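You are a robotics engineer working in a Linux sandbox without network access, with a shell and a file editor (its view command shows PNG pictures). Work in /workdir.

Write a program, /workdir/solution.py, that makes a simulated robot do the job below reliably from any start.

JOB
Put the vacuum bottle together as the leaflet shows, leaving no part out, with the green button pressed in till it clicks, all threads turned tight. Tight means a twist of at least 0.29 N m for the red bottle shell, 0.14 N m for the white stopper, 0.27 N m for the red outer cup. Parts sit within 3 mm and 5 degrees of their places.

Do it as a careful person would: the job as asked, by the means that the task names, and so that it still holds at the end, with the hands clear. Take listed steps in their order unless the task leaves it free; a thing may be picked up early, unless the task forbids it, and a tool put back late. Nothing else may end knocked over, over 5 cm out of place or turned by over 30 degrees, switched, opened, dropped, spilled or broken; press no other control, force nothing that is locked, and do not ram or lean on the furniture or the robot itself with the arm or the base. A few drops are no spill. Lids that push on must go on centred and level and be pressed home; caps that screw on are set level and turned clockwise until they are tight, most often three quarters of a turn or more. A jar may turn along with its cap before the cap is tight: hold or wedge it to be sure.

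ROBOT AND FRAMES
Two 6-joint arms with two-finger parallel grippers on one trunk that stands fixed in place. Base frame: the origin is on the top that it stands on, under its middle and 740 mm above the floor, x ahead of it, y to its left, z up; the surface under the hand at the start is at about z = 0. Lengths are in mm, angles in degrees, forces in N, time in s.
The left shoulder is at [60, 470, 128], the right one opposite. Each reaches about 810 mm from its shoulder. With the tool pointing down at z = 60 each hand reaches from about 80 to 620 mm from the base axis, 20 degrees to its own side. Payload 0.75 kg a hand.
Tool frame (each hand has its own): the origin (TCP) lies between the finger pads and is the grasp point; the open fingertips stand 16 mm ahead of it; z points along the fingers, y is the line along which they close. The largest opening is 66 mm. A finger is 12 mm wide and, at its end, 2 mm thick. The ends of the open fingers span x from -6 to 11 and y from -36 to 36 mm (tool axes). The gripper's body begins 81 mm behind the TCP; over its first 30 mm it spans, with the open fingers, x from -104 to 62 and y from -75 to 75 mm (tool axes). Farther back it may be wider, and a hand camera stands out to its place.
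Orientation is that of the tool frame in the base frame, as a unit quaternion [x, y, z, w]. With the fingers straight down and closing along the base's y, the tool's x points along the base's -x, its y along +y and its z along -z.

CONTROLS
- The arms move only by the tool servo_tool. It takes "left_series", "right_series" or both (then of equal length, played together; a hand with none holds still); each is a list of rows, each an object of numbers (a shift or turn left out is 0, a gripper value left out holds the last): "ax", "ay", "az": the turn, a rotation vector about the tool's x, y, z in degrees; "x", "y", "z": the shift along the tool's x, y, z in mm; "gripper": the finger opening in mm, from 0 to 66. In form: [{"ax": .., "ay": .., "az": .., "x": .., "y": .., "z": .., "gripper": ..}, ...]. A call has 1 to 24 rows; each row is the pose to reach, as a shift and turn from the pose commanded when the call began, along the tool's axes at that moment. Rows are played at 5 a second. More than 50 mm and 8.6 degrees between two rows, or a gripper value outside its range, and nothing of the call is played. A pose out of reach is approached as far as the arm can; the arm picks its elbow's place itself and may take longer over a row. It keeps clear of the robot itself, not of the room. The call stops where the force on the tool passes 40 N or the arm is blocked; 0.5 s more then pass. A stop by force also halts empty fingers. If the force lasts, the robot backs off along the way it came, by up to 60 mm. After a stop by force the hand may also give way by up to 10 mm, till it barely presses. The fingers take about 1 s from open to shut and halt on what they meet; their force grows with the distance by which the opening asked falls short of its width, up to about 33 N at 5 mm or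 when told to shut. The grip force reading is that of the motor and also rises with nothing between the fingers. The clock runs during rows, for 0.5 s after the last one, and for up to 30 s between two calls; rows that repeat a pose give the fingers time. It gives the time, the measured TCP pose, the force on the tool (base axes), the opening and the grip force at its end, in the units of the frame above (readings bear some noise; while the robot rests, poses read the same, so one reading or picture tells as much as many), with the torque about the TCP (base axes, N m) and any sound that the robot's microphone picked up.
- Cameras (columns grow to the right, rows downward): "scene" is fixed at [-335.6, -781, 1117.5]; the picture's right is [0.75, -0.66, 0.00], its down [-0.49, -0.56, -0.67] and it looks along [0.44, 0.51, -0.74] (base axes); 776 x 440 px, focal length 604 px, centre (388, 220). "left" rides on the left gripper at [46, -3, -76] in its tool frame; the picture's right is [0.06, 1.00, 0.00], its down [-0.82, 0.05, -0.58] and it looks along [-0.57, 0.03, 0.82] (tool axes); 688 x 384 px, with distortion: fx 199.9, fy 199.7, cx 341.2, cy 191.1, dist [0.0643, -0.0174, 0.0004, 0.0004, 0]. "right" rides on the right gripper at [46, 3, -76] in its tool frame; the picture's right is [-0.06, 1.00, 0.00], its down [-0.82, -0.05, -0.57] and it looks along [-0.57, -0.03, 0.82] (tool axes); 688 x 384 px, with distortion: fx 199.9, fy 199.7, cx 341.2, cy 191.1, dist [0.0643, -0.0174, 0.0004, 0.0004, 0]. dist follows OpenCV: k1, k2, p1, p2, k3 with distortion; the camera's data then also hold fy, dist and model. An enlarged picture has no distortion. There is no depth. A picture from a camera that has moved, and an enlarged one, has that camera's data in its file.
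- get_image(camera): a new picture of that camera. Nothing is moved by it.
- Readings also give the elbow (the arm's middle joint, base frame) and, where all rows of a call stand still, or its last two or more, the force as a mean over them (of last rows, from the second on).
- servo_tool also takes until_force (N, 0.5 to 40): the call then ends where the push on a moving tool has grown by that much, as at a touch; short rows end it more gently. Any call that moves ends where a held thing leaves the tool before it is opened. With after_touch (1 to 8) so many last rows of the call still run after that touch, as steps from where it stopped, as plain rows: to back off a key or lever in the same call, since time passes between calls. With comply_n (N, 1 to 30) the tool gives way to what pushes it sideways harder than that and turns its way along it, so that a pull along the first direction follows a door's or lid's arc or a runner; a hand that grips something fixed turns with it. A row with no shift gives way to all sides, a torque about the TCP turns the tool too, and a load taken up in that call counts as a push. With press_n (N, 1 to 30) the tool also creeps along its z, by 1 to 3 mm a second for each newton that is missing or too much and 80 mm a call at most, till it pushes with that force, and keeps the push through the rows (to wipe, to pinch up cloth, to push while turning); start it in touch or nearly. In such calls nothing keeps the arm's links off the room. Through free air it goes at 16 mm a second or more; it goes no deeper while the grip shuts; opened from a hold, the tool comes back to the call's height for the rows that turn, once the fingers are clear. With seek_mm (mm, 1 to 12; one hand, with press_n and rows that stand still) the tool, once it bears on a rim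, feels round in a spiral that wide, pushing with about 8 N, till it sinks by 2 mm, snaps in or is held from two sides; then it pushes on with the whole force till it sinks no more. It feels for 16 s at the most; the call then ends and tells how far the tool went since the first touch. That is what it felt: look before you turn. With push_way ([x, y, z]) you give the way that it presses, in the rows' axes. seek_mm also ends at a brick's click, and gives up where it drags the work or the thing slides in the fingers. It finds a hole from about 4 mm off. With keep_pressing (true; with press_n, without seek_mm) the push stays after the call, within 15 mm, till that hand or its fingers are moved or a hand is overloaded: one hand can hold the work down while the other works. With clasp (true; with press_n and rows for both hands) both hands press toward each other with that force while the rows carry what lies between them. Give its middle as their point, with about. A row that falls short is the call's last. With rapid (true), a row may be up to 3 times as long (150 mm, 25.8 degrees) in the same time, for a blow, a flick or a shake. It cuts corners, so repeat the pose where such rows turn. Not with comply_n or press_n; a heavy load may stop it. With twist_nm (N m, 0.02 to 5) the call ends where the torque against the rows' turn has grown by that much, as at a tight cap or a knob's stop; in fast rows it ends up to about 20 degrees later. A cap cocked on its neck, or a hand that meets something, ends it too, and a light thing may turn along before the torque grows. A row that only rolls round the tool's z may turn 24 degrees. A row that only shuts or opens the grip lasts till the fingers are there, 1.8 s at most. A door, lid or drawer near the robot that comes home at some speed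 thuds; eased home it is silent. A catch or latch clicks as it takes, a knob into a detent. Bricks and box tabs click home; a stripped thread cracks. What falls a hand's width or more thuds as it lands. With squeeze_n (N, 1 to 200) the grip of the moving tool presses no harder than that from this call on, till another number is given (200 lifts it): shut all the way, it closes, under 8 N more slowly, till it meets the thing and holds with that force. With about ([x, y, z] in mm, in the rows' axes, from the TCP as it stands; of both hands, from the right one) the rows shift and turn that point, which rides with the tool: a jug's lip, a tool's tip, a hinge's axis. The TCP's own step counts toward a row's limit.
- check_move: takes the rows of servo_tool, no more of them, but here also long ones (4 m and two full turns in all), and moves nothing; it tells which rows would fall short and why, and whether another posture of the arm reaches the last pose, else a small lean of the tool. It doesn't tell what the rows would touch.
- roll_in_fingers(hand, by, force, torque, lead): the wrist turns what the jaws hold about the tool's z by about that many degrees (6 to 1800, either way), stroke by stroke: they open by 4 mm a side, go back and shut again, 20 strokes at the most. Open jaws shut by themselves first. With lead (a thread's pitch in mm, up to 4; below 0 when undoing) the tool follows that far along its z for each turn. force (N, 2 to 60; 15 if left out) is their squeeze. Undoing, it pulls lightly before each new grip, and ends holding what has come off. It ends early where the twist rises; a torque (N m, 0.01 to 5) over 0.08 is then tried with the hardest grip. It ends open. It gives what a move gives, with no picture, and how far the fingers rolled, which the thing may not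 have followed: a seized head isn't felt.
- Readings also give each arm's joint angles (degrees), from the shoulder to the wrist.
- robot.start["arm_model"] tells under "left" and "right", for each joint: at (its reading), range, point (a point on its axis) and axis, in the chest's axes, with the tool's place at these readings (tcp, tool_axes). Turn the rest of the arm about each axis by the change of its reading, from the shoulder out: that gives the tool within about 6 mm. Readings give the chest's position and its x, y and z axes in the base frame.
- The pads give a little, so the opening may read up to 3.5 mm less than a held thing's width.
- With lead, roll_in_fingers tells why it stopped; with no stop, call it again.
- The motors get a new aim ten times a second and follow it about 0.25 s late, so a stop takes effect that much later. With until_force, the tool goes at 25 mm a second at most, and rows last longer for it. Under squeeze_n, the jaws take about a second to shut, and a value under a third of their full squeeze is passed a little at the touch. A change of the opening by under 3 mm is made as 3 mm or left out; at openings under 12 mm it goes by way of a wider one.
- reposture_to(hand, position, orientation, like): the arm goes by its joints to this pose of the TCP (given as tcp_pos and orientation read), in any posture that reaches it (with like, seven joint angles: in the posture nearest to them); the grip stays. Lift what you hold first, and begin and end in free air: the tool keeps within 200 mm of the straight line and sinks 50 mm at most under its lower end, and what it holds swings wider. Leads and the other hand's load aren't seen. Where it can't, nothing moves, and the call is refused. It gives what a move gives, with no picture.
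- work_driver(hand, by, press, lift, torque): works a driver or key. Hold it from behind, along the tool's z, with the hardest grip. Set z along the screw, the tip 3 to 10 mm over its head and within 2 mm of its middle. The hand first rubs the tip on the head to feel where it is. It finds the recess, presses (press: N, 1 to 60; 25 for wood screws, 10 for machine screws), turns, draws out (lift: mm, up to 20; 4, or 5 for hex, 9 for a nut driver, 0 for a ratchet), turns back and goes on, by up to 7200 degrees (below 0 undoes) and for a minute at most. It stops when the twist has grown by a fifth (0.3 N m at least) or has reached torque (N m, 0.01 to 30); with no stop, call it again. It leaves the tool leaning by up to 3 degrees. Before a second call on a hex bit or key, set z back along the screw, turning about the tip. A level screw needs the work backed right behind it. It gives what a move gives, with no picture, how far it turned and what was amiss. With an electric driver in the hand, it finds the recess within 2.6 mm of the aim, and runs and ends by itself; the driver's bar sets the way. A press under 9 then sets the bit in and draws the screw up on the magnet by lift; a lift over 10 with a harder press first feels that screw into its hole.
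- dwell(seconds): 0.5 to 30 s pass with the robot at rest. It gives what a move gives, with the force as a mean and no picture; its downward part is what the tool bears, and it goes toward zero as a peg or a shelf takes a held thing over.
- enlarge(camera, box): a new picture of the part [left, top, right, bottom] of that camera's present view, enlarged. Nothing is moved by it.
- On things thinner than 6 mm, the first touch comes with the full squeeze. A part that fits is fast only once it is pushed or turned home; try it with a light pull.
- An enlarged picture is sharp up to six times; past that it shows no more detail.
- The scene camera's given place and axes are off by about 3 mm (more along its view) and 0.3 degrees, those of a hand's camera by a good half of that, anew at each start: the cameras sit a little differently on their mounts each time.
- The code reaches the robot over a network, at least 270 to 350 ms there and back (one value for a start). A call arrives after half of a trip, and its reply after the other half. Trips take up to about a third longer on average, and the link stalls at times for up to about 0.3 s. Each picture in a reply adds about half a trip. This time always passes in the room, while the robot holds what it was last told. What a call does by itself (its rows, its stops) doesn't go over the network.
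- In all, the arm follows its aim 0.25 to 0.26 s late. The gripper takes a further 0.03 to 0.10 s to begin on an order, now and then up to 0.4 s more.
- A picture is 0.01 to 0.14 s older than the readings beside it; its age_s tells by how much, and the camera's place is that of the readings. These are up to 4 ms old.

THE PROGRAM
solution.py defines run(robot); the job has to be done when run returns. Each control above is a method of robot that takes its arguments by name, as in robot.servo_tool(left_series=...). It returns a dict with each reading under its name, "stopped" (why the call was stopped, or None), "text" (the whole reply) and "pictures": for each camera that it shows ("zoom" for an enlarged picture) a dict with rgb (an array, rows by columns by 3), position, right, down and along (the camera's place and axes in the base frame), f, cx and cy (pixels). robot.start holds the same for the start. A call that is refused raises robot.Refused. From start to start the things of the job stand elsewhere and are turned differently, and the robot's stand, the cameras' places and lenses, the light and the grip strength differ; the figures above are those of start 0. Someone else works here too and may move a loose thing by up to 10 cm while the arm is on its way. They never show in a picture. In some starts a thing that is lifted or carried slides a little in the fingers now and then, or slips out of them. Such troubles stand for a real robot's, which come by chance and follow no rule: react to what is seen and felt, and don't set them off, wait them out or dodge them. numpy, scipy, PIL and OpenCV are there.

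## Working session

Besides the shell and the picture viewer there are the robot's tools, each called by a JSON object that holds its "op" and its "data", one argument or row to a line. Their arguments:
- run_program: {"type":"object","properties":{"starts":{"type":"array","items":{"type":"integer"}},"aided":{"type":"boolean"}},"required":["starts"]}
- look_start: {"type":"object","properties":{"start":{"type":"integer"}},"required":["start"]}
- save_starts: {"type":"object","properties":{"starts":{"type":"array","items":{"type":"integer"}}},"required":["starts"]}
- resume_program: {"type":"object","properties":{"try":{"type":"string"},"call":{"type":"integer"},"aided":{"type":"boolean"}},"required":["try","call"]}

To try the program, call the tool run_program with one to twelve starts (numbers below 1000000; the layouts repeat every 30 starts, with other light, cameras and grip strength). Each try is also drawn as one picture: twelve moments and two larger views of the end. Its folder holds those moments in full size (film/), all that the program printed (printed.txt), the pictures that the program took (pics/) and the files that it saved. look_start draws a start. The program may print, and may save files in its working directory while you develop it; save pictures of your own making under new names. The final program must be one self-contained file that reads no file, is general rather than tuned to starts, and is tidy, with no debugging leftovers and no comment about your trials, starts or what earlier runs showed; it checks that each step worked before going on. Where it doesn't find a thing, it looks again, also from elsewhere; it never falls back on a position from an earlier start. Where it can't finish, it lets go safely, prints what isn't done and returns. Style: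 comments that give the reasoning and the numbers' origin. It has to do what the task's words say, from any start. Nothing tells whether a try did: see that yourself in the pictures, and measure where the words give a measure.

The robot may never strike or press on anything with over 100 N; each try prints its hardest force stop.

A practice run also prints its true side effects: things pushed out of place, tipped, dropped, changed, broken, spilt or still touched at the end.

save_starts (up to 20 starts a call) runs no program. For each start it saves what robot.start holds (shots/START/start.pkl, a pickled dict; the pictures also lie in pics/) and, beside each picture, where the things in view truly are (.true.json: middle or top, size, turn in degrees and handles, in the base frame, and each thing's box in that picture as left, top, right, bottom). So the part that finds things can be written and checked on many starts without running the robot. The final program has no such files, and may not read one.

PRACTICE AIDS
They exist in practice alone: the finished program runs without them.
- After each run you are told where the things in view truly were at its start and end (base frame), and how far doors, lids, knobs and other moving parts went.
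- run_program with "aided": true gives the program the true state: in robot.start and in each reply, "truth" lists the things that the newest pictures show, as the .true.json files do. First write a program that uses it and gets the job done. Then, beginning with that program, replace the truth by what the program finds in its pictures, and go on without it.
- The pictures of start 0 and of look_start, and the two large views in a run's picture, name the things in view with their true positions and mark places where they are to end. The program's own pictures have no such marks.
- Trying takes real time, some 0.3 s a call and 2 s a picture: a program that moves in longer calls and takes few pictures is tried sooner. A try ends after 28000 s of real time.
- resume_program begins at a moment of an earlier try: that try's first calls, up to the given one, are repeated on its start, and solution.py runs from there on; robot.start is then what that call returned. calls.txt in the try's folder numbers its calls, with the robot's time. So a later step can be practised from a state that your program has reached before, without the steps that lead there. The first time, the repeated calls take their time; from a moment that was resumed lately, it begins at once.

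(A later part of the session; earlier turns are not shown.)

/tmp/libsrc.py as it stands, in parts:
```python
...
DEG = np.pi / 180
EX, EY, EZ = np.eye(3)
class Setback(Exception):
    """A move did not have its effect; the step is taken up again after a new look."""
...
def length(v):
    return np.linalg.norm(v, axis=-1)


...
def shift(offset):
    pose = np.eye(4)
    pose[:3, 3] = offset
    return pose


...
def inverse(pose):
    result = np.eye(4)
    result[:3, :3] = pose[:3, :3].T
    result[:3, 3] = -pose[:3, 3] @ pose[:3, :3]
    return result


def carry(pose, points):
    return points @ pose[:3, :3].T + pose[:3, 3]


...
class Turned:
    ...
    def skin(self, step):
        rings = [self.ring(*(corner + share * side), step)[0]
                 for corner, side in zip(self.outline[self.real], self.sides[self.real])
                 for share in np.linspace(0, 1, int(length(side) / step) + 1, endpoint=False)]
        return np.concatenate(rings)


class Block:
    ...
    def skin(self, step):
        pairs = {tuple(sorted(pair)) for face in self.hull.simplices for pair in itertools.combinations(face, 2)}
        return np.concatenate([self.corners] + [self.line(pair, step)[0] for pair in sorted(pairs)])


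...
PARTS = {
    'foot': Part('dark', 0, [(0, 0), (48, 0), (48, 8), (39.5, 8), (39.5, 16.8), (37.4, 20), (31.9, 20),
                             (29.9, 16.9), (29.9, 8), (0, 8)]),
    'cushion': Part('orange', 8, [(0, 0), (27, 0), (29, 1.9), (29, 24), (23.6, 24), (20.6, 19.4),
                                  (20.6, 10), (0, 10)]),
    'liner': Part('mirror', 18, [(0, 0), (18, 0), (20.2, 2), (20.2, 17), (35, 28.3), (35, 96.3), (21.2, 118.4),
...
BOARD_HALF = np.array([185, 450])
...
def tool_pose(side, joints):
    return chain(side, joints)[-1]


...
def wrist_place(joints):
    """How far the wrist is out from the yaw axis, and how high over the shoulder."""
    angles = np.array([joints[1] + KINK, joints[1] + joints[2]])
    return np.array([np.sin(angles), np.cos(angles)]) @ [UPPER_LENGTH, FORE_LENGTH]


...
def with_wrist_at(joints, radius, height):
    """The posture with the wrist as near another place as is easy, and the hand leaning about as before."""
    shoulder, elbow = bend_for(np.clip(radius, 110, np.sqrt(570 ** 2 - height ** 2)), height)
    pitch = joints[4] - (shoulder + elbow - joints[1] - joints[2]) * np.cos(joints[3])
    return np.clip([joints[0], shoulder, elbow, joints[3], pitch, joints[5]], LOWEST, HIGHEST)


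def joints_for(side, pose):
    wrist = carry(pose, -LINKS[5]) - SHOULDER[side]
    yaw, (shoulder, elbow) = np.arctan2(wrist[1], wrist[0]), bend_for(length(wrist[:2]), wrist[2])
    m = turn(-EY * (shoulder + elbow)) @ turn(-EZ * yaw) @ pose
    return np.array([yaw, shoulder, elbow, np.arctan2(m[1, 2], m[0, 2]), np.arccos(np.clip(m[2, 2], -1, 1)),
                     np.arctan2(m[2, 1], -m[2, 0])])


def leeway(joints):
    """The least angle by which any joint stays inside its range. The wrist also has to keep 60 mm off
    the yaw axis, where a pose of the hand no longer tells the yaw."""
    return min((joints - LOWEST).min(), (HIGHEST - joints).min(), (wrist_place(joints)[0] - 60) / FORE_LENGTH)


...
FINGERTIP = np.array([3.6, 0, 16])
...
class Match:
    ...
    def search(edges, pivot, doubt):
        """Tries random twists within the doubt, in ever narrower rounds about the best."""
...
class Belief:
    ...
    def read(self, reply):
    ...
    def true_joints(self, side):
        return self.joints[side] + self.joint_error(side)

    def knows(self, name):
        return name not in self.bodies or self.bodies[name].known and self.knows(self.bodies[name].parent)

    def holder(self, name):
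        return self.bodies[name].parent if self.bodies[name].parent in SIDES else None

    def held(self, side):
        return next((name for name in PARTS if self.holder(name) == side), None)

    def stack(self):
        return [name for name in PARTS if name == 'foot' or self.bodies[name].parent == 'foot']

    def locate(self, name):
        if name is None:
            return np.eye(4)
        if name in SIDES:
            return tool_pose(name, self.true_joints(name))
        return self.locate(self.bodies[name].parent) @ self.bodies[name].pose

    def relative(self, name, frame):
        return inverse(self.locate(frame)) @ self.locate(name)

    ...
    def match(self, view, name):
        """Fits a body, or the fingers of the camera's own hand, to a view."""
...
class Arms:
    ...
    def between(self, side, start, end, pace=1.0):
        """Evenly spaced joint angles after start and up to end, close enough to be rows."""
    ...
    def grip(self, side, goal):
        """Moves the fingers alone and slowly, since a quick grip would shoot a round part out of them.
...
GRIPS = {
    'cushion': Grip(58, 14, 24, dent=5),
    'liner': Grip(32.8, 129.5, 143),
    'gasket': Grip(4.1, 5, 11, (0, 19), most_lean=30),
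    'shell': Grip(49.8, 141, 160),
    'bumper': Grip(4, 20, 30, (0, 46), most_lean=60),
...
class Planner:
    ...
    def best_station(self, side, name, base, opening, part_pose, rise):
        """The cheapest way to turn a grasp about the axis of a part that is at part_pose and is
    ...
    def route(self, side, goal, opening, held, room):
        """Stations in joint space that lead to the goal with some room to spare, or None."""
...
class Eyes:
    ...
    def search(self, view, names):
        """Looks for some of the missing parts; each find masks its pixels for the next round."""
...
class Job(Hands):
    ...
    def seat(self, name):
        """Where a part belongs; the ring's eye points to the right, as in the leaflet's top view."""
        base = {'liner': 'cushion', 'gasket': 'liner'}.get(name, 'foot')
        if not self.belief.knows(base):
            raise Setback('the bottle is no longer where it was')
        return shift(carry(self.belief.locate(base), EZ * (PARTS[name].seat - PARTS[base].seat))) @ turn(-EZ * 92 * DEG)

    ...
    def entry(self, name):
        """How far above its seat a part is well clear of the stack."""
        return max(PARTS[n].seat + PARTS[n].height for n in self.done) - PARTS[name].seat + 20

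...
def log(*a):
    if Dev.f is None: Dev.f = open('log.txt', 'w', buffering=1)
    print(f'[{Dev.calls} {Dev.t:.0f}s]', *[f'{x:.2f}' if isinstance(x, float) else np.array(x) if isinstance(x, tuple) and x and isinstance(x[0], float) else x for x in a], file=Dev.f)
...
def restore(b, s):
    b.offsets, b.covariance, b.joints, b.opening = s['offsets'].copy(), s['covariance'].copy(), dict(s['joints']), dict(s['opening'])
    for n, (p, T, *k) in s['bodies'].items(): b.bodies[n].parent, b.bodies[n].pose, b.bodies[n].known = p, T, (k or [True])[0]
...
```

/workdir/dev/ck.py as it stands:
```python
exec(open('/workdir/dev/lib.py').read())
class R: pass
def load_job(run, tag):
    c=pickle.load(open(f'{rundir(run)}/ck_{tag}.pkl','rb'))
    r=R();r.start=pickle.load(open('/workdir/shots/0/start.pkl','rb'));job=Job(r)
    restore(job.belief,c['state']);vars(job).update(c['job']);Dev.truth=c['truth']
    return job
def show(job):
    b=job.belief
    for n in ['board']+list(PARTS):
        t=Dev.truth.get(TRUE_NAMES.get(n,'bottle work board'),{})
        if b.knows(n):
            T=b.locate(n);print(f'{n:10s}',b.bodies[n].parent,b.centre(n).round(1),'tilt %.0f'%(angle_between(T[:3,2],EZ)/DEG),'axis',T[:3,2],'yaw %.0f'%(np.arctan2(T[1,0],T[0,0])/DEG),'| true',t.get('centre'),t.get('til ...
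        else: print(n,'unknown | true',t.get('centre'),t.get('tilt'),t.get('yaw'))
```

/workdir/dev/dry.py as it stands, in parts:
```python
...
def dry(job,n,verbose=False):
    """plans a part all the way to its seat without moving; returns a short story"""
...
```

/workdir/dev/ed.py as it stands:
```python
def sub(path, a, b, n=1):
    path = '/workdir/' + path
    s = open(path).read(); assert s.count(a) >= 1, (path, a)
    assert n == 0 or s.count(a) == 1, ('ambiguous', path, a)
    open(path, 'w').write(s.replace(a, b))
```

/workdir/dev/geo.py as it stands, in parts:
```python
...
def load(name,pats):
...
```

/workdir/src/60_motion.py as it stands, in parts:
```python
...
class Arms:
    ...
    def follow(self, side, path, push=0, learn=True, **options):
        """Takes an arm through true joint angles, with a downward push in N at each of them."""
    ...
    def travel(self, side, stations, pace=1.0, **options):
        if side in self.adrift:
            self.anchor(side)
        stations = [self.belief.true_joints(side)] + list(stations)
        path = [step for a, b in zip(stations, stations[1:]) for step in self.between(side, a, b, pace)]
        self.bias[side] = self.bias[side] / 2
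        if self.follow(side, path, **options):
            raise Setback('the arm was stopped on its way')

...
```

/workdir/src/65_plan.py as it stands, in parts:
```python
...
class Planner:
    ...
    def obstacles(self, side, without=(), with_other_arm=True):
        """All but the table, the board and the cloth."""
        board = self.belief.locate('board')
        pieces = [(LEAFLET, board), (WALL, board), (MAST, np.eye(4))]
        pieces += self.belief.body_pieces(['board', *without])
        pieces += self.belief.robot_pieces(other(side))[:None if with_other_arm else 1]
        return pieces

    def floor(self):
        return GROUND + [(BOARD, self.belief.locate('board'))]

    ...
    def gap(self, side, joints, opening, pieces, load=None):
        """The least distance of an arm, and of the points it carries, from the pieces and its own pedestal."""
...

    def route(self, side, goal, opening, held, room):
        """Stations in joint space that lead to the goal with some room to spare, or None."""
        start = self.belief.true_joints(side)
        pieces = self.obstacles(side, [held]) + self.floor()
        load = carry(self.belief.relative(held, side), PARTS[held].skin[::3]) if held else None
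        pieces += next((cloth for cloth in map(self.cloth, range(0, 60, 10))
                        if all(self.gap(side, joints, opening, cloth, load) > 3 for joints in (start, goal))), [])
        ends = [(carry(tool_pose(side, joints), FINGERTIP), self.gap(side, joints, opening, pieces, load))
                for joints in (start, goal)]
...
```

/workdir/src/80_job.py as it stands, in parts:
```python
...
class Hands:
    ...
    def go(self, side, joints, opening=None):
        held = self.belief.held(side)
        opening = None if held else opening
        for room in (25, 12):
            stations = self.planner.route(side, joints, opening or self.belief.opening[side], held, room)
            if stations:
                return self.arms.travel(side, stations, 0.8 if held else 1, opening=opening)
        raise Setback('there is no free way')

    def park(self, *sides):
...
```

View /workdir/runs/044_start1008/film.png

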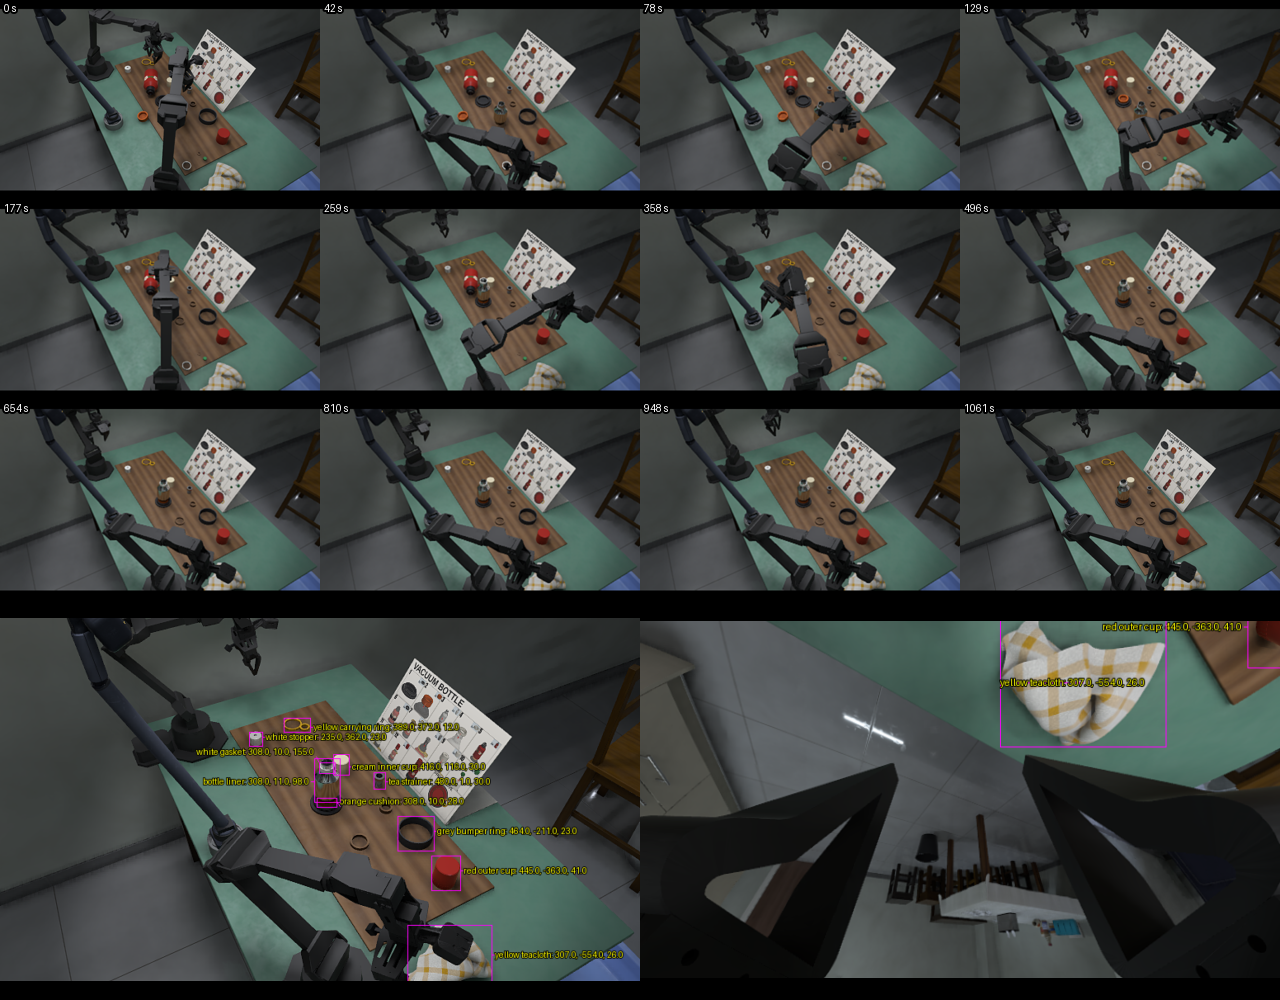

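```bash
cd /workdir; cat > dev/carry.py <<'EOF'
"""replans the carries (pick -> hover) of runs offline and prints height / excursion of the load"""
exec(open('/workdir/dev/ck.py').read())
import re,time
def cases(runs):
    for r in runs:
        for d in sorted(glob.glob(f'/workdir/runs/{int(r):03d}_start*')):
            for l in open(d+'/log.txt'):
                m=re.match(r'\[(\d+) \d+s\] HOVER ([a-z ]+) \S+ (\S+)',l)
                if m and os.path.exists(f'{d}/s{int(m[1]):03d}.pkl'): yield d,int(m[1]),m[2],float(m[3])
st=pickle.load(open('/workdir/shots/0/start.pkl','rb'))
def setup(d,n):
    r=R();r.start=st;job=Job(r);restore(job.belief,pickle.load(open(f'{d}/s{n:03d}.pkl','rb'))['state'])
    job.done=job.belief.stack();return job
if __name__=='__main__':
    only=sys.argv[2].split(',') if len(sys.argv)>2 else None
    out={}
    for d,n,name,release in cases(sys.argv[1].split(',')):
        if only and name not in only: continue
        job=setup(d,n);b=job.belief;side=b.holder(name)
        if not side: continue
        base=inverse(b.relative(name,side))
        cost,grasp=job.planner.best_station(side,name,base,GRIPS[name].width+6,shift(EZ*release)@job.seat(name),job.entry(name)-release)
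        if grasp is None: continue
        goal=joints_for(side,shift(EZ*job.entry(name))@job.seat(name)@grasp)
        t=time.time()
        for room in (25,12):
            S=job.planner.route(side,goal,b.opening[side],name,room)
            if S: break
        t=time.time()-t
        if not S: print(d,name,'NO ROUTE');continue
        S=[b.true_joints(side)]+S;P=[q for a,c in zip(S,S[1:]) for q in job.arms.between(side,a,c,.8)]
        C=np.array([carry(inverse(b.locate('board'))@tool_pose(side,q)@b.relative(name,side),PARTS[name].centre) for q in [S[0]]+P])
        off=(abs(C[:,:2])-BOARD_HALF).max(1)
        rec=(len(P),C[:,2].max()-C[-1,2],off.max()-max(off[0],-40),length(np.diff(C,axis=0)).sum(),t)
        out.setdefault(name,[]).append(rec)
        if rec[1]>45 or rec[2]>25: print(os.path.basename(d),n,name,side,'room',room,'rows %d over %.0f off %.0f len %.0f cpu %.1f'%rec)
    for k,v in out.items(): print(f'{k:10s}',len(v),np.mean(v,0).round(1),np.max(v,0).round(1))
EOF
timeout 550 python3 dev/carry.py 44,36 2>&1 | tail -70
```

```text
036_start63 537 bumper right room 25 rows 18 over 60 off -66 len 496 cpu 0.2
036_start63 581 ring left room 25 rows 20 over 79 off -22 len 562 cpu 0.1
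036_start63 658 stopper left room 25 rows 28 over 64 off 0 len 465 cpu 0.1
036_start63 783 button right room 25 rows 19 over 56 off -5 len 495 cpu 0.1
036_start63 830 inner cup right room 25 rows 14 over 55 off -22 len 375 cpu 0.1
036_start63 889 outer cup right room 25 rows 27 over 48 off 22 len 715 cpu 0.1
036_start64 210 shell left room 25 rows 33 over 80 off -5 len 571 cpu 0.3
036_start64 363 bumper right room 25 rows 25 over 88 off 23 len 677 cpu 0.2
036_start64 404 ring left room 25 rows 21 over 79 off -45 len 539 cpu 0.1
036_start64 502 stopper left room 25 rows 17 over 59 off 0 len 459 cpu 0.1
036_start64 614 button right room 25 rows 23 over 74 off -15 len 554 cpu 0.1
036_start64 673 inner cup right room 25 rows 16 over 63 off -91 len 375 cpu 0.1
036_start66 136 gasket right room 25 rows 31 over 91 off 0 len 475 cpu 0.1
036_start66 194 shell left room 25 rows 54 over 366 off -13 len 1145 cpu 0.2
036_start66 354 bumper right room 25 rows 18 over 60 off 0 len 511 cpu 0.2
036_start66 392 ring left room 25 rows 31 over 79 off 16 len 577 cpu 0.1
036_start66 436 ring left room 25 rows 22 over 78 off -50 len 509 cpu 0.1
036_start69 232 shell right room 25 rows 47 over 186 off -30 len 666 cpu 0.2
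036_start69 397 bumper right room 25 rows 20 over 55 off -14 len 563 cpu 0.2
036_start69 447 ring left room 25 rows 54 over 102 off -50 len 549 cpu 0.1
036_start69 502 strainer right room 25 rows 21 over 75 off -88 len 558 cpu 0.3
036_start69 545 stopper left room 25 rows 19 over 83 off -2 len 489 cpu 0.1
036_start71 212 shell left room 25 rows 57 over 176 off -74 len 706 cpu 0.2
036_start71 348 bumper right room 25 rows 19 over 78 off -73 len 483 cpu 0.2
036_start71 487 stopper left room 25 rows 18 over 59 off 0 len 462 cpu 0.1
036_start71 601 button right room 25 rows 23 over 74 off -15 len 550 cpu 0.1
036_start74 183 gasket right room 25 rows 40 over 95 off 0 len 513 cpu 0.1
036_start74 245 shell left room 25 rows 44 over 298 off -70 len 854 cpu 0.1
036_start74 384 bumper right room 25 rows 19 over 55 off -86 len 517 cpu 0.1
036_start74 424 ring left room 25 rows 25 over 104 off -20 len 629 cpu 0.1
036_start74 474 strainer right room 25 rows 13 over 46 off -65 len 309 cpu 0.1
036_start74 509 stopper left room 25 rows 33 over 88 off 0 len 508 cpu 0.1
036_start74 676 inner cup left room 25 rows 18 over 57 off -69 len 395 cpu 0.1
036_start75 142 gasket right room 25 rows 20 over 91 off 2 len 535 cpu 0.1
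036_start75 207 shell left room 25 rows 37 over 215 off -89 len 707 cpu 0.2
036_start75 377 bumper right room 25 rows 15 over 60 off -68 len 412 cpu 0.1
036_start75 422 ring left room 25 rows 23 over 79 off -54 len 510 cpu 0.1
036_start75 467 strainer left room 25 rows 14 over 63 off -22 len 353 cpu 0.1
036_start75 611 button right room 25 rows 21 over 55 off -62 len 414 cpu 0.1
036_start76 142 gasket right room 25 rows 26 over 93 off 0 len 507 cpu 0.1
036_start76 204 shell left room 25 rows 33 over 78 off -60 len 430 cpu 0.1
036_start76 363 bumper right room 25 rows 21 over 59 off 17 len 586 cpu 0.1
036_start76 403 ring left room 25 rows 21 over 79 off -13 len 565 cpu 0.1
036_start76 593 button right room 25 rows 17 over 56 off -1 len 451 cpu 0.1
036_start77 115 gasket right room 25 rows 27 over 92 off 0 len 525 cpu 0.1
036_start77 180 shell right room 25 rows 35 over 131 off -56 len 641 cpu 0.3
036_start77 335 bumper right room 25 rows 24 over 58 off 7 len 649 cpu 0.1
036_start77 379 ring left room 25 rows 35 over 103 off 0 len 633 cpu 0.1
036_start77 455 stopper left room 25 rows 29 over 84 off 0 len 511 cpu 0.1
036_start77 567 button right room 25 rows 16 over 55 off -22 len 425 cpu 0.1
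036_start80 173 shell left room 25 rows 54 over 125 off 42 len 990 cpu 0.2
036_start80 346 bumper right room 25 rows 23 over 88 off -21 len 605 cpu 0.1
036_start80 389 ring left room 25 rows 20 over 78 off 4 len 535 cpu 0.1
036_start80 428 strainer left room 25 rows 21 over 46 off -77 len 306 cpu 0.1
036_start80 636 button right room 25 rows 33 over 75 off 0 len 587 cpu 0.1
036_start81 214 shell left room 25 rows 28 over 136 off -90 len 537 cpu 0.2
036_start81 350 bumper right room 25 rows 19 over 55 off -16 len 524 cpu 0.1
036_start81 397 ring left room 25 rows 48 over 103 off -16 len 631 cpu 0.1
036_start81 438 strainer left room 25 rows 18 over 135 off -43 len 481 cpu 0.1
cushion    24 [ 11.6  20.6 -14.5 178.7   0.1] [ 36.  156.9  15.1 460.5   0.2]
liner      23 [  7.7   5.9 -84.1 196.2   0.1] [ 15.   99.6 -49.8 414.7   0.1]
gasket     20 [ 28.1  68.6  -0.5 485.6   0.1] [ 51.  111.2   8.1 639.6   0.2]
shell      23 [ 38.1 123.5 -37.8 600.8   0.2] [  59.   366.2   86.4 1144.6    0.4]
bumper     23 [ 20.   64.5 -33.4 535.9   0.1] [ 25.   88.   23.1 676.9   0.2]
ring       24 [ 29.2  69.8 -19.7 546.2   0.1] [ 54.  105.2  15.5 632.7   0.2]
strainer   22 [ 15.   39.3 -41.8 364.8   0.1] [ 21.  134.8   1.8 557.6   0.3]
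stopper    22 [ 23.3  45.4  -6.3 453.7   0.1] [ 33.   88.2   5.1 511.1   0.1]
button     22 [ 22.   41.7 -16.7 490.4   0.1] [ 36.   77.2   2.5 602.9   0.2]
inner cup  22 [ 15.5  42.4 -46.4 385.    0.1] [ 21.   67.6   1.4 498.8   0.2]
outer cup  21 [ 24.4  40.8  -9.8 574.4   0.1] [ 63.   67.4  21.6 715.5   0.3]
```

```bash
cd /workdir; sed -n 1,82p src/30_arm.py
```

```text
# ---------------------------------------------------------------------------------------------
# The arms. Joints: yaw, shoulder, elbow, roll, pitch, spin. The lengths are those of arm_model.

SIDES = ('left', 'right')
SHOULDER = {'left': np.array([60., 470, 128]), 'right': np.array([60., -470, 128])}
READING_SIGN = {'left': np.array([-1, 1, 1, -1, 1, -1]), 'right': np.ones(6)}
JOINT_AXES = np.array([EZ, EY, EY, EZ, EY, EZ])
LINKS = np.array([[0, 0, 0], [59.55, 0, 300], [0, 0, 300], [0, 0, 0], [0, 0, 0], [0, 0, 199.8]])
UPPER_LENGTH, FORE_LENGTH, KINK = length(LINKS[1]), length(LINKS[2]), np.arctan2(LINKS[1, 0], LINKS[1, 2])
# The joints' ranges less a reserve; the pitch also keeps off 0, where roll and spin fall together.
LOWEST = np.array([-150, -100, 19, -165, 14, -168]) * DEG
HIGHEST = np.array([150, 67, 170, 165, 121, 168]) * DEG
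FULL_OPENING = 66


def other(side):
    return SIDES[side == 'left']


def chain(side, joints):
    """The frames of the six links, each at its joint, and of the tool."""
    pose, frames = shift(SHOULDER[side]), []
    for axis, angle, link in zip(JOINT_AXES, joints, LINKS):
        frames.append(pose @ turn(axis * angle))
        pose = frames[-1] @ shift(link)
    return frames + [pose]


def tool_pose(side, joints):
    return chain(side, joints)[-1]


def joint_twists(side, joints, point=np.zeros(3)):
    """The tool's twist about a point of the room for each joint."""
    frames = np.array(chain(side, joints)[:6])
    axes = np.einsum('nij,nj->ni', frames[:, :3, :3], JOINT_AXES)
    return np.c_[np.cross(axes, point - frames[:, :3, 3]), axes].T


def wrist_place(joints):
    """How far the wrist is out from the yaw axis, and how high over the shoulder."""
    angles = np.array([joints[1] + KINK, joints[1] + joints[2]])
    return np.array([np.sin(angles), np.cos(angles)]) @ [UPPER_LENGTH, FORE_LENGTH]


def bend_for(radius, height):
    """Shoulder and elbow for a place of the wrist, with the elbow up; out of reach the arm is stretched."""
    cosine = (radius ** 2 + height ** 2 - UPPER_LENGTH ** 2 - FORE_LENGTH ** 2) / (2 * UPPER_LENGTH * FORE_LENGTH)
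    bend = np.arccos(np.clip(cosine, -1, 1))
    ahead = np.arctan2(FORE_LENGTH * np.sin(bend), UPPER_LENGTH + FORE_LENGTH * np.cos(bend))
    return np.arctan2(radius, height) - ahead - KINK, bend + KINK


def with_wrist_at(joints, radius, height):
    """The posture with the wrist as near another place as is easy, and the hand leaning about as before."""
    shoulder, elbow = bend_for(np.clip(radius, 110, np.sqrt(570 ** 2 - height ** 2)), height)
    pitch = joints[4] - (shoulder + elbow - joints[1] - joints[2]) * np.cos(joints[3])
    return np.clip([joints[0], shoulder, elbow, joints[3], pitch, joints[5]], LOWEST, HIGHEST)


def joints_for(side, pose):
    wrist = carry(pose, -LINKS[5]) - SHOULDER[side]
    yaw, (shoulder, elbow) = np.arctan2(wrist[1], wrist[0]), bend_for(length(wrist[:2]), wrist[2])
    m = turn(-EY * (shoulder + elbow)) @ turn(-EZ * yaw) @ pose
    return np.array([yaw, shoulder, elbow, np.arctan2(m[1, 2], m[0, 2]), np.arccos(np.clip(m[2, 2], -1, 1)),
                     np.arctan2(m[2, 1], -m[2, 0])])


def leeway(joints):
    """The least angle by which any joint stays inside its range. The wrist also has to keep 60 mm off
    the yaw axis, where a pose of the hand no longer tells the yaw."""
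    return min((joints - LOWEST).min(), (HIGHEST - joints).min(), (wrist_place(joints)[0] - 60) / FORE_LENGTH)


# A finger, with y = 0 at the inside of its tip: a wedge whose inner face flares by 6 degrees. The
# first five corners span the three edges that the hand's camera sees against the background.
FINGER_CORNERS = np.array([(17.83, 22.75, -30), (8.58, 2.62, 16), (8.13, 0, 16), (-0.95, 0, 16), (-19.45, 5.21, -35),
                           (-0.95, 2.6, 16), (20, 5.2, -35), (-19, 22.7, -30)])
FINGER_ROOT = np.array(list(itertools.product((-28, 28), (6.5, 26), (-43, -56)))
                       + list(itertools.product((-19, 19), (6, 25), (-33, -75))))
FINGERS = {sign: Shape(Block(FINGER_CORNERS * [1, sign, 1], [(0, 1), (2, 3), (3, 4)]),
                       Block(FINGER_ROOT * [1, sign, 1]), step=9) for sign in (1, -1)}
```

```bash
cd /workdir; cat > dev/slips.py <<'EOF'
import glob,re,os,sys
for d in sorted(glob.glob('/workdir/runs/0[3-9]*_start*')):
    if len(sys.argv)>1 and not any(a in d for a in sys.argv[1:]): continue
    if not os.path.exists(d+'/log.txt'): continue
    L=open(d+'/log.txt').read().split('\n');grip=None
    for i,l in enumerate(L):
        m=re.match(r'\[(\d+) (\d+)s\] GRIP ([a-z ]+) (\S+)',l)
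        if m: grip=m
        m=re.match(r'\[(\d+) (\d+)s\] +\. servo (.) \d+ tcp \[(.*?)\].* w (\S+) .*left the tool',l)
        if m and grip and not 'GRIP' in L[i+1] and not 'SETBACK-DROP' in L[i+1] and float(m[5])<float(grip[4])-1:
            nxt=next((x for x in L[i:] if re.search(r'[+] '+grip[3]+r'\s+q.*tilt',x)),'')
            print(os.path.basename(d),grip[3],'call',m[1],'+%d calls'%(int(m[1])-int(grip[1])),'+%ds'%(int(m[2])-int(grip[2])),'tcp',m[4],'->',nxt.split('tilt')[-1])
EOF
python3 dev/slips.py
```

```text
030_start61 outer cup call 1014 +3 calls +7s tcp  466.1 -221.6  211.3 ->  89.5/90
030_start70 cushion call 58 +3 calls +4s tcp 289.  -71.8 157.6 ->  7.9/9
030_start73 cushion call 81 +32 calls +62s tcp 155.6 -90.8  29.3 ->  0.2/0
030_start79 gasket call 140 +3 calls +5s tcp  268.8 -240.4  155.8 ->  0.1/0
035_start84 gasket call 181 +1 calls +2s tcp 313.6  18.7 206.9 ->  43.0/43
035_start84 gasket call 202 +1 calls +2s tcp 321.2  13.9 205.2 ->  0.2/180
036_start66 ring call 393 +3 calls +5s tcp 352.1 319.4 129.  ->  0.2/0
036_start66 ring call 413 +1 calls +3s tcp 380.6 352.2  68.  ->  0.2/0
036_start80 stopper call 465 +3 calls +5s tcp 210.9 284.6 140.3 ->  179.8/180
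036_start81 shell call 191 +1 calls +2s tcp 440.  141.7  97.6 ->  89.9/90
036_start81 stopper call 479 +1 calls +2s tcp 171.8 271.1  69.2 ->  179.8/180
042_start1044 stopper call 531 +1 calls +2s tcp  60.9 301.1  60.2 ->  180.0/180
042_start1044 button call 707 +3 calls +4s tcp  283.8 -445.8   73.5 ->  179.9/180
043_start1000 strainer call 643 +3 calls +5s tcp 399.8  16.7 188.  ->  0.1/0
043_start1007 stopper call 532 +3 calls +5s tcp 190.5 236.9 108.4 ->  90.2/90
043_start1013 cushion call 71 +25 calls +46s tcp 146.6 115.   32.5 ->  3.1/2
043_start1018 shell call 216 +1 calls +3s tcp 385.6 208.  100.9 ->  89.5/90
043_start1018 bumper call 411 +3 calls +5s tcp  376.2 -142.   146.2 ->  0.2/0
043_start1044 strainer call 513 +3 calls +6s tcp  458.9 -193.9  305.8 ->  86.0/83
043_start1076 gasket call 216 +3 calls +6s tcp  232.5 -227.   268.6 ->  0.1/0
044_start1004 liner call 88 +1 calls +2s tcp  318.7 -208.2  190.8 ->  0.4/0
044_start1005 inner cup call 689 +3 calls +5s tcp 466.3 155.9 196.  ->  0.1/0
044_start1008 shell call 197 +4 calls +11s tcp   17.6 -238.4  333.3 -> 
044_start1011 bumper call 393 +3 calls +5s tcp  283.7 -306.8  165.5 ->  0.2/0
044_start78 cushion call 76 +26 calls +52s tcp 160.4 -36.9  35.5 ->  8.6/10
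```

```bash
cd /workdir; grep -n "\.route(\|self.random" src/*.py dev/dry*.py | cut -c1-140; python3 - <<'EOF'
s=open('/workdir/src/65_plan.py').read()
i=s.index('    def route(self, side, goal, opening, held, room):')
s=s[:i].rstrip('\n')+'''


class Route:
    """Finds stations in joint space that lead an arm, with what it holds, from where it is to a goal."""

    LEVERS = np.array([550, 550, 450, 250, 300, 110])  # how far each joint moves the hand at the most

    def __init__(self, planner, side, goal, opening):
        self.belief, self.side, self.random = planner.belief, side, planner.random
        self.start, self.goal, self.held = self.belief.true_joints(side), goal, self.belief.held(side)
        self.load = carry(self.belief.relative(self.held, side), PARTS[self.held].skin[::3]) if self.held else None
        pieces = planner.obstacles(side, [self.held]) + planner.floor()
        for cloth in map(planner.cloth, range(0, 60, 10)):
            if all(planner.gap(side, joints, opening, cloth, self.load) > 3 for joints in (self.start, goal)):
                pieces += cloth
                break
        self.gap = functools.cache(lambda *joints: planner.gap(side, joints, opening, pieces, self.load))
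        self.ends = [(carry(tool_pose(side, joints), FINGERTIP), self.gap(*joints)) for joints in (self.start, goal)]
        self.tightest = min(0, leeway(self.start), leeway(goal)) - DEG

    def steps(self, stations):
        return np.concatenate([np.linspace(a, b, int(abs(b - a) @ self.LEVERS / 35) + 3)[1:]
                               for a, b in zip(stations, stations[1:])])

    def free(self, stations, room):
        def roomy(joints):  # near the ends, a little less room than they have will do
            tip = carry(tool_pose(self.side, joints), FINGERTIP)
            needed = [min(gap - 1.5, 0.7 * gap) + max(room, 25) * length(tip - end) / 310 for end, gap in self.ends]
            return leeway(joints) > self.tightest and self.gap(*joints) > min(room, *needed)

        return all(map(roomy, self.random.permutation(self.steps(stations))))

    def find(self, room):
        """The stations of a short way with some room to spare, or None."""
        def lifted(joints):
            radius, height = wrist_place(joints)
            return [joints] + [with_wrist_at(joints, r, level) for level in (200, 290, 370, 440) if level > height + 20
                               for r in {radius, np.clip(radius, 220, 300)}]

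        # A missing part may stand anywhere, so then the ways that pass 60 mm over its height come first.
        missing = [part.height for name, part in PARTS.items() if not self.belief.knows(name)]
        safe = 150 + max(missing, default=-np.inf) + (PARTS[self.held].height if self.held else 0)

        def cost(stations):
            too_low = any(wrist_place(joints)[1] < safe for joints in stations[1:-1])
            return abs(np.diff(stations, axis=0)).sum(0) @ self.LEVERS + 2000 * too_low

        tries = sorted(([self.start, a, b, self.goal] for a in lifted(self.start) for b in lifted(self.goal)), key=cost)
        for i in self.random.integers(len(tries), size=80):
            middle = (self.start + self.goal) / 2 + self.random.normal(size=6) * 25 * DEG
            middle = with_wrist_at(middle, *self.random.uniform((130, 250), (420, 440)))
            tries.append(tries[i][:2] + [middle] + tries[i][2:])
        careful = self.held and not missing
        for stations in sorted(tries, key=self.risk) if careful else tries:
            if self.free(stations, room):
                return (self.safer(stations) if careful else stations)[1:]
        return None

    def risk(self, stations):
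        """The length of a way, which counts the more where the load is high up or near the board's edge:
        from there it would bounce off the table if it slipped."""
        steps, back = self.steps(stations), inverse(self.belief.locate('board'))
        spots = np.array([carry(back @ tool_pose(self.side, joints), self.load.mean(0)) for joints in steps])
        high = (spots[:, 2] - 150).clip(0) / 100
        outside = (abs(spots[:, :2]) - BOARD_HALF + 50).max(1).clip(0) / 50
        return length(np.diff([stations[0], *steps], axis=0) * self.LEVERS) @ (1 + high ** 2 + outside ** 2)

    def safer(self, stations):
        """Moves the stations about at random, where that lessens the risk and leaves ample room."""
        stations = np.array(stations)
        for _ in range(150):
            i = self.random.integers(1, len(stations) - 1)
            old = stations[i - 1:i + 2]
            between = old[0] + self.random.uniform(0.2, 0.8) * (old[2] - old[0])
            new = old[1] + self.random.uniform(0, 1, 6) ** 3 * (between - old[1]) + self.random.normal(size=6) * 6 * DEG
            if self.risk([old[0], new, old[2]]) < 0.98 * self.risk(old) and self.free([old[0], new, old[2]], 45):
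                stations[i] = new
        return list(stations)
'''
open('/workdir/src/65_plan.py','w').write(s)
import sys; sys.path.insert(0,'dev')
from ed import sub
sub('src/80_job.py','''        for room in (25, 12):
            stations = self.planner.route(side, joints, opening or self.belief.opening[side], held, room)
            if stations:
                return self.arms.travel(side, stations, 0.8 if held else 1, opening=opening)
        raise Setback('there is no free way')
''','''        route = Route(self.planner, side, joints, opening or self.belief.opening[side])
        stations = route.find(25) or route.find(12)
        if not stations:
            raise Setback('there is no free way')
        self.arms.travel(side, stations, 0.8 if held else 1, opening=opening)
''')
sub('src/60_motion.py','''        path = [step for a, b in zip(stations, stations[1:]) for step in self.between(side, a, b, pace)]
        self.bias[side] = self.bias[side] / 2
        if self.follow(side, path, **options):
''','''        path = [step for a, b in zip(stations, stations[1:]) if (a != b).any() for step in self.between(side, a, b, pace)]
        self.bias[side] = self.bias[side] / 2
        if self.follow(side, path or stations[-1:], **options):
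''')
sub('dev/carry.py','''        for room in (25,12):
            S=job.planner.route(side,goal,b.opening[side],name,room)
''','''        route=Route(job.planner,side,goal,b.opening[side])
        for room in (25,12):
            S=route.find(room)
''')
sub('dev/carry.py',"if rec[1]>45 or rec[2]>25","if rec[1]>70 or rec[2]>25")
EOF
timeout 550 python3 dev/carry.py 44,36 2>&1 | tail -50
```

```text
src/65_plan.py:73:        self.random = np.random.default_rng(0)
src/65_plan.py:213:                known[key] = all(map(roomy, self.random.permutation(steps)))
src/65_plan.py:235:        for i in self.random.integers(len(tries), size=80):
src/65_plan.py:236:            middle = (start + goal) / 2 + self.random.normal(size=6) * 25 * DEG
src/65_plan.py:237:            middle = with_wrist_at(middle, *self.random.uniform((130, 250), (420, 440)))
src/80_job.py:24:            stations = self.planner.route(side, joints, opening or self.belief.opening[side], held, room)
dev/dry.py:8:        if not any(job.planner.route(side,q,opening,held,room) for room in (25,12)): raise Setback('no way')
```

```bash
cd /workdir; python3 - <<'EOF'
import sys; sys.path.insert(0,'dev')
from ed import sub
sub('src/65_plan.py','''    def steps(self, stations):
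        return np.concatenate([np.linspace(a, b, int(abs(b - a) @ self.LEVERS / 35) + 3)[1:]
''','''    def steps(self, stations, size):
        return np.concatenate([np.linspace(a, b, int(abs(b - a) @ self.LEVERS / size) + 3)[1:]
''')
sub('src/65_plan.py','self.random.permutation(self.steps(stations))','self.random.permutation(self.steps(stations, 35))')
sub('src/65_plan.py','''        steps, back = self.steps(stations), inverse(self.belief.locate('board'))
''','''        steps, back = np.r_[stations[:1], self.steps(stations, 130)], inverse(self.belief.locate('board'))
''')
sub('src/65_plan.py','''        return length(np.diff([stations[0], *steps], axis=0) * self.LEVERS) @ (1 + high ** 2 + outside ** 2)
''','''        weights = 1 + high ** 2 + outside ** 2
        return length(np.diff(steps, axis=0) * self.LEVERS) @ (weights[1:] + weights[:-1]) / 2
''')
sub('dev/dry.py','job.planner.route(side,q,opening,held,room)','Route(job.planner,side,q,opening).find(room)')
EOF
(timeout 500 python3 -u dev/carry.py 44,36 shell > /tmp/c1.txt 2>&1 &) ; timeout 500 python3 -u dev/carry.py 36 gasket,ring,stopper,outer\ cup > /tmp/c2.txt 2>&1; cat /tmp/c1.txt /tmp/c2.txt
```

```text
044_start1008 195 shell right room 25 rows 40 over 35 off 46 len 404 cpu 1.4
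044_start78 217 shell right room 25 rows 39 over 32 off 44 len 420 cpu 1.3
036_start63 377 shell left room 25 rows 33 over 129 off -33 len 671 cpu 0.1
shell      23 [ 33.5  43.3 -43.  443.7   1.7] [ 57.  128.7  45.8 671.3   2.8]
gasket     9 [ 26.6   5.3 -13.1 444.9   1.1] [ 47.   31.2   0.  639.6   1.5]
ring       12 [ 28.2  11.8 -38.5 504.8   1.5] [ 52.   48.4   0.  610.5   2. ]
stopper    11 [ 23.7   5.7  -6.2 421.8   1.4] [ 34.   44.1   0.  504.9   1.7]
outer cup  10 [ 20.6  11.9 -24.  504.2   1.6] [ 25.   17.4   0.  580.9   1.9]
```

```bash
cd /workdir; for k in "1002 cushion" "1005 cushion" "1010 cushion" "1004 ring" "1018 ring" "1009 liner"; do set -- $k; echo == $k; for n in $(grep "SLID $2" runs/044_start$1/log.txt | sed -E 's/^\[([0-9]+).*/\1/'); do grep -E "^\[$n .* [+-] $2" runs/044_start$1/log.txt | sed -n '1p;$p' | cut -c1-170; done; done; dev/S 44_1002 | sed -n '/PLAN cushion/,/STEP liner/p' | cut -c1-150; dev/S 44_1003 | sed -n '/PLAN bumper/,/STEP ring/p' | cut -c1-150;  dev/S 44_1004 | sed -n '/PLAN ring/,/STEP strainer/p' | cut -c1-150
```

```text
== 1002 cushion
[36 64s]       - cushion    q0.30 vis0.96 n601 sur1.9 jump [ 1.1 -0.8  1.8] [-3.1 -1.8 -2.1] err[10.2 -0.1 -7.4] tilt 26.2/10
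[36 64s]       + cushion    q0.72 vis0.95 n495 sur2.2 jump [-0.5 -2.9  7.8] [ 4.5 -7.2  2.8] err[10.2 -0.1 -7.4] tilt 26.2/10
[51 89s]       - cushion    q0.44 vis0.95 n674 sur1.9 jump [-0.3  1.  -0.1] [-4.2 -1.2 -0.2] err[ 2.8 -1.2 -4.7] tilt 7.8/11
[51 89s]       + cushion    q0.82 vis0.97 n670 sur1.5 jump [-0.5  0.9 -2. ] [-5.5 -7.  -1. ] err[ 2.8 -1.2 -4.7] tilt 7.8/11
== 1005 cushion
[41 77s]       - cushion    q0.40 vis0.32 n127 sur2.5 jump [-0.3  0.3 -0.4] [-2.2  2.8  1.1] err[ 7.6  0.3 -0.4] tilt 3.0/3
[41 77s]       + cushion    q0.64 vis0.31 n121 sur1.4 jump [-1.6 -1.5 -6.3] [ 6.8  3.2 -2.3] err[ 7.6  0.3 -0.4] tilt 3.0/3
== 1010 cushion
[58 105s]       - cushion    q0.59 vis0.86 n372 sur6.3 jump [-2.4 -3.3  0.3] [ 1.  -6.2 -1.2] err[ 5.4  2.9 -1.8] tilt 2.9/2
[58 105s]       + cushion    q0.60 vis0.83 n359 sur1.2 jump [-3.3 -3.3 10.8] [ 1.2 -2.1  1.5] err[ 5.4  2.9 -1.8] tilt 2.9/2
== 1004 ring
[449 818s]       - ring       q0.55 vis0.49 n307 sur0.5 jump [-0.1 -0.1  0.1] [ 1.  -0.4  0.1] err[-1.9 -2.8 -5.2] tilt 15.8/0
[449 818s]       + ring       q0.68 vis0.46 n290 sur0.9 jump [ 0.6  1.7 -5.9] [-5.3  2.1  0.1] err[-1.9 -2.8 -5.2] tilt 15.8/0
[453 829s]       - ring       q0.46 vis0.81 n273 sur1.6 jump [-0.1  0.5 -2. ] [-2.7 -0.6 -0.2] err[-1.9 -1.5  1.9] tilt 9.1/11
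[453 829s]       + ring       q0.68 vis0.80 n279 sur1.3 jump [-0.   1.5 -7. ] [-9.1 -1.9 -0.2] err[-1.9 -1.5  1.9] tilt 9.1/11
[502 908s]       - ring       q0.37 vis0.81 n414 sur3.1 jump [ 1.3  4.3 -0.6] [-3.8  1.5 -0.8] err[-1.4 -3.   1.4] tilt 14.0/14
[502 908s]       + ring       q0.64 vis0.71 n379 sur0.5 jump [ 0.6  2.6 -1.9] [-3.4  0.9 -0.2] err[-1.4 -3.   1.4] tilt 14.0/14
== 1018 ring
[382 688s]       - ring       q0.50 vis0.73 n319 sur1.6 jump [-1.3 -0.6 -0.6] [-2.4  2.3  0.4] err[ 4.9 -3.   1.5] tilt 7.3/5
[382 688s]       + ring       q0.80 vis0.73 n302 sur0.5 jump [ 1.1  1.7 -2.1] [ 2.6 -0.2  1.8] err[ 4.9 -3.   1.5] tilt 7.3/5
== 1009 liner
[199 335s]       - liner      q0.53 vis0.94 n478 sur0.6 jump [0.3 0.3 0.1] [-0.4  0.1 -0.1] err[ 5.3 -1.  -0.3] tilt 2.0/2
[199 335s]       + liner      q0.66 vis0.94 n479 sur0.3 jump [ 0.3 -0.9 -1.6] [ 1.  0. -0.] err[ 5.3 -1.  -0.3] tilt 2.0/2
[24 13s] PLAN cushion 0.99 left
[26 48s] ORIENT left True [0.67 0.68 0.67 0.68 0.68]
[34 61s] . servo l 6 tcp [161.8 206.8 35. ] lag [ 0.02 -0.73 -0.35 0.09 -0.28 -0.05] F [1.1, 0.2, -0.7] M [-0.02, 0.01, 0.01] w 51.00 23.40 stopped in
[34 61s] GRIP cushion 51.00 23.40
[36 64s] SLID cushion [0.4 0.67 0.7 0.7 ]
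[36 64s] HOVER cushion 0.57 0.00
[40 73s] PECK cushion 12 [0. 0. 0.]
[51 89s] SLID cushion [0.54 0.8 0.82]
[51 89s] DOWN? cushion [ 1.29 -0.19 7.78]
[55 96s] ORIENT left False [0.53 0.52 0.52 0.53 0.53]
[57 102s] GO AND SEE 0.41 right
[60 111s] ORIENT right True [0.61 0.61 0.61 0.61 0.58]
[61 111s] ON STACK? cushion 1.22
[61 111s] SETBACK cushion it is not seen on the bottle
[64 124s] STEP cushion 2 
[68 124s] ON STACK? cushion 1.23
[68 124s] LOOKOUT right 30 ['cushion']
[70 131s] ORIENT right True [0.69 0.69 0.69 0.69 0.69]
[71 131s] ON STACK? cushion 1.22
[71 131s] LOOKOUT right 0 ['cushion']
[73 135s] ORIENT right False [0.67 0.68 0.68 0.68 0.68]
[74 135s] ON STACK? cushion 0
[74 135s] LOOKOUT right 60 ['cushion']
[76 140s] ORIENT right False [0.65 0.65 0.65 0.65 0.65]
[77 140s] ON STACK? cushion 1.15
[77 140s] LOOKOUT right 25 ['cushion']
[80 146s] ON STACK? cushion 0
[80 146s] LOOKOUT right 75 ['cushion']
[84 150s] ON STACK? cushion 1.15
[84 150s] GO AND SEE 0.41 right
[87 158s] ON SEAT? cushion 0.28 5.12 10.68
[87 158s] PLAN cushion 0.73 right
[97 175s] GRIP cushion 54.30 9.50
[99 178s] HOVER cushion 0.11 0.00
[101 181s] PECK cushion 12 [0. 0. 0.]
[105 186s] HOLD cushion False 54.30 [1. 0.79]
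[109 193s] DOWN? cushion [ 1.53 -1.67 1.81]
[116 208s] ON SEAT? cushion 1.42 0.51 0.46
[116 208s] SEATED? cushion [1.42 0.51 0.46]
[116 208s] STEP liner 1 
[362 666s] PLAN bumper 0.75 right
[370 689s] GRIP bumper 4.40 4.90
[372 691s] HOVER bumper 0.42 110.00
[374 697s] PECK bumper 172 [0. 0. 0.]
[387 720s] DOWN? bumper [ 0.33 107.94 0.16]
[392 734s] GO AND SEE 0.30 right
[396 742s] ON STACK? bumper 1.27
[396 742s] SETBACK bumper it is not seen on the bottle
[399 754s] STEP bumper 2 
[404 754s] ON STACK? bumper 0
[404 754s] LOOKOUT right 30 ['bumper']
[407 763s] ON STACK? bumper 1.29
[407 763s] GO AND SEE 0.30 right
[410 770s] ON SEAT? bumper 1.35 -0.16 0.25
[410 770s] ON SEAT? bumper 1.35 -0.16 0.25
[410 770s] SEATED? bumper [ 1.35 -0.16 0.25]
[410 770s] STEP ring 1 
[404 744s] PLAN ring 3.28 left
[418 767s] GRIP ring 31.50 28.80
[420 769s] HOVER ring 1.68 2.00
[423 777s] PECK ring 37 [0. 0. 0.]
[432 792s] PECK ring 25 [0. 0. 0.]
[449 818s] SLID ring [0.65 0.64 0.66 0.65]
[449 818s] DOWN? ring [ 2.91 -4.34 15.79]
[449 818s] SETBACK ring it does not go down to its seat
[451 822s] STEP ring 2 
[451 822s] SET DOWN 7.19 [[ 0. 0. 1. ]
 [221.29 117.71 7.34]]
[453 829s] SLID ring [0.56 0.54 0.67 0.67 0.68 0.67]
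[464 847s] STEP ring 3 
[468 851s] PLAN ring 0.58 right
[481 877s] GRIP ring 31.50 29.40
[483 879s] HOVER ring 0.16 2.00
[485 885s] PECK ring 37 [0. 0. 0.]
[490 893s] PECK ring 25 [0. 0. 0.]
[498 905s] PECK ring 25 [0. 0. 0.]
[502 908s] SLID ring [0.47 0.57 0.62 0.63]
[507 917s] HOLD ring False 31.50 [0.66 0.69]
[507 917s] DOWN? ring [ 1.09 -0.67 0.43]
[514 932s] ON SEAT? ring 0.86 0.45 0.12
[514 932s] SEATED? ring [0.86 0.45 0.12]
[514 932s] STEP strainer 1 
```

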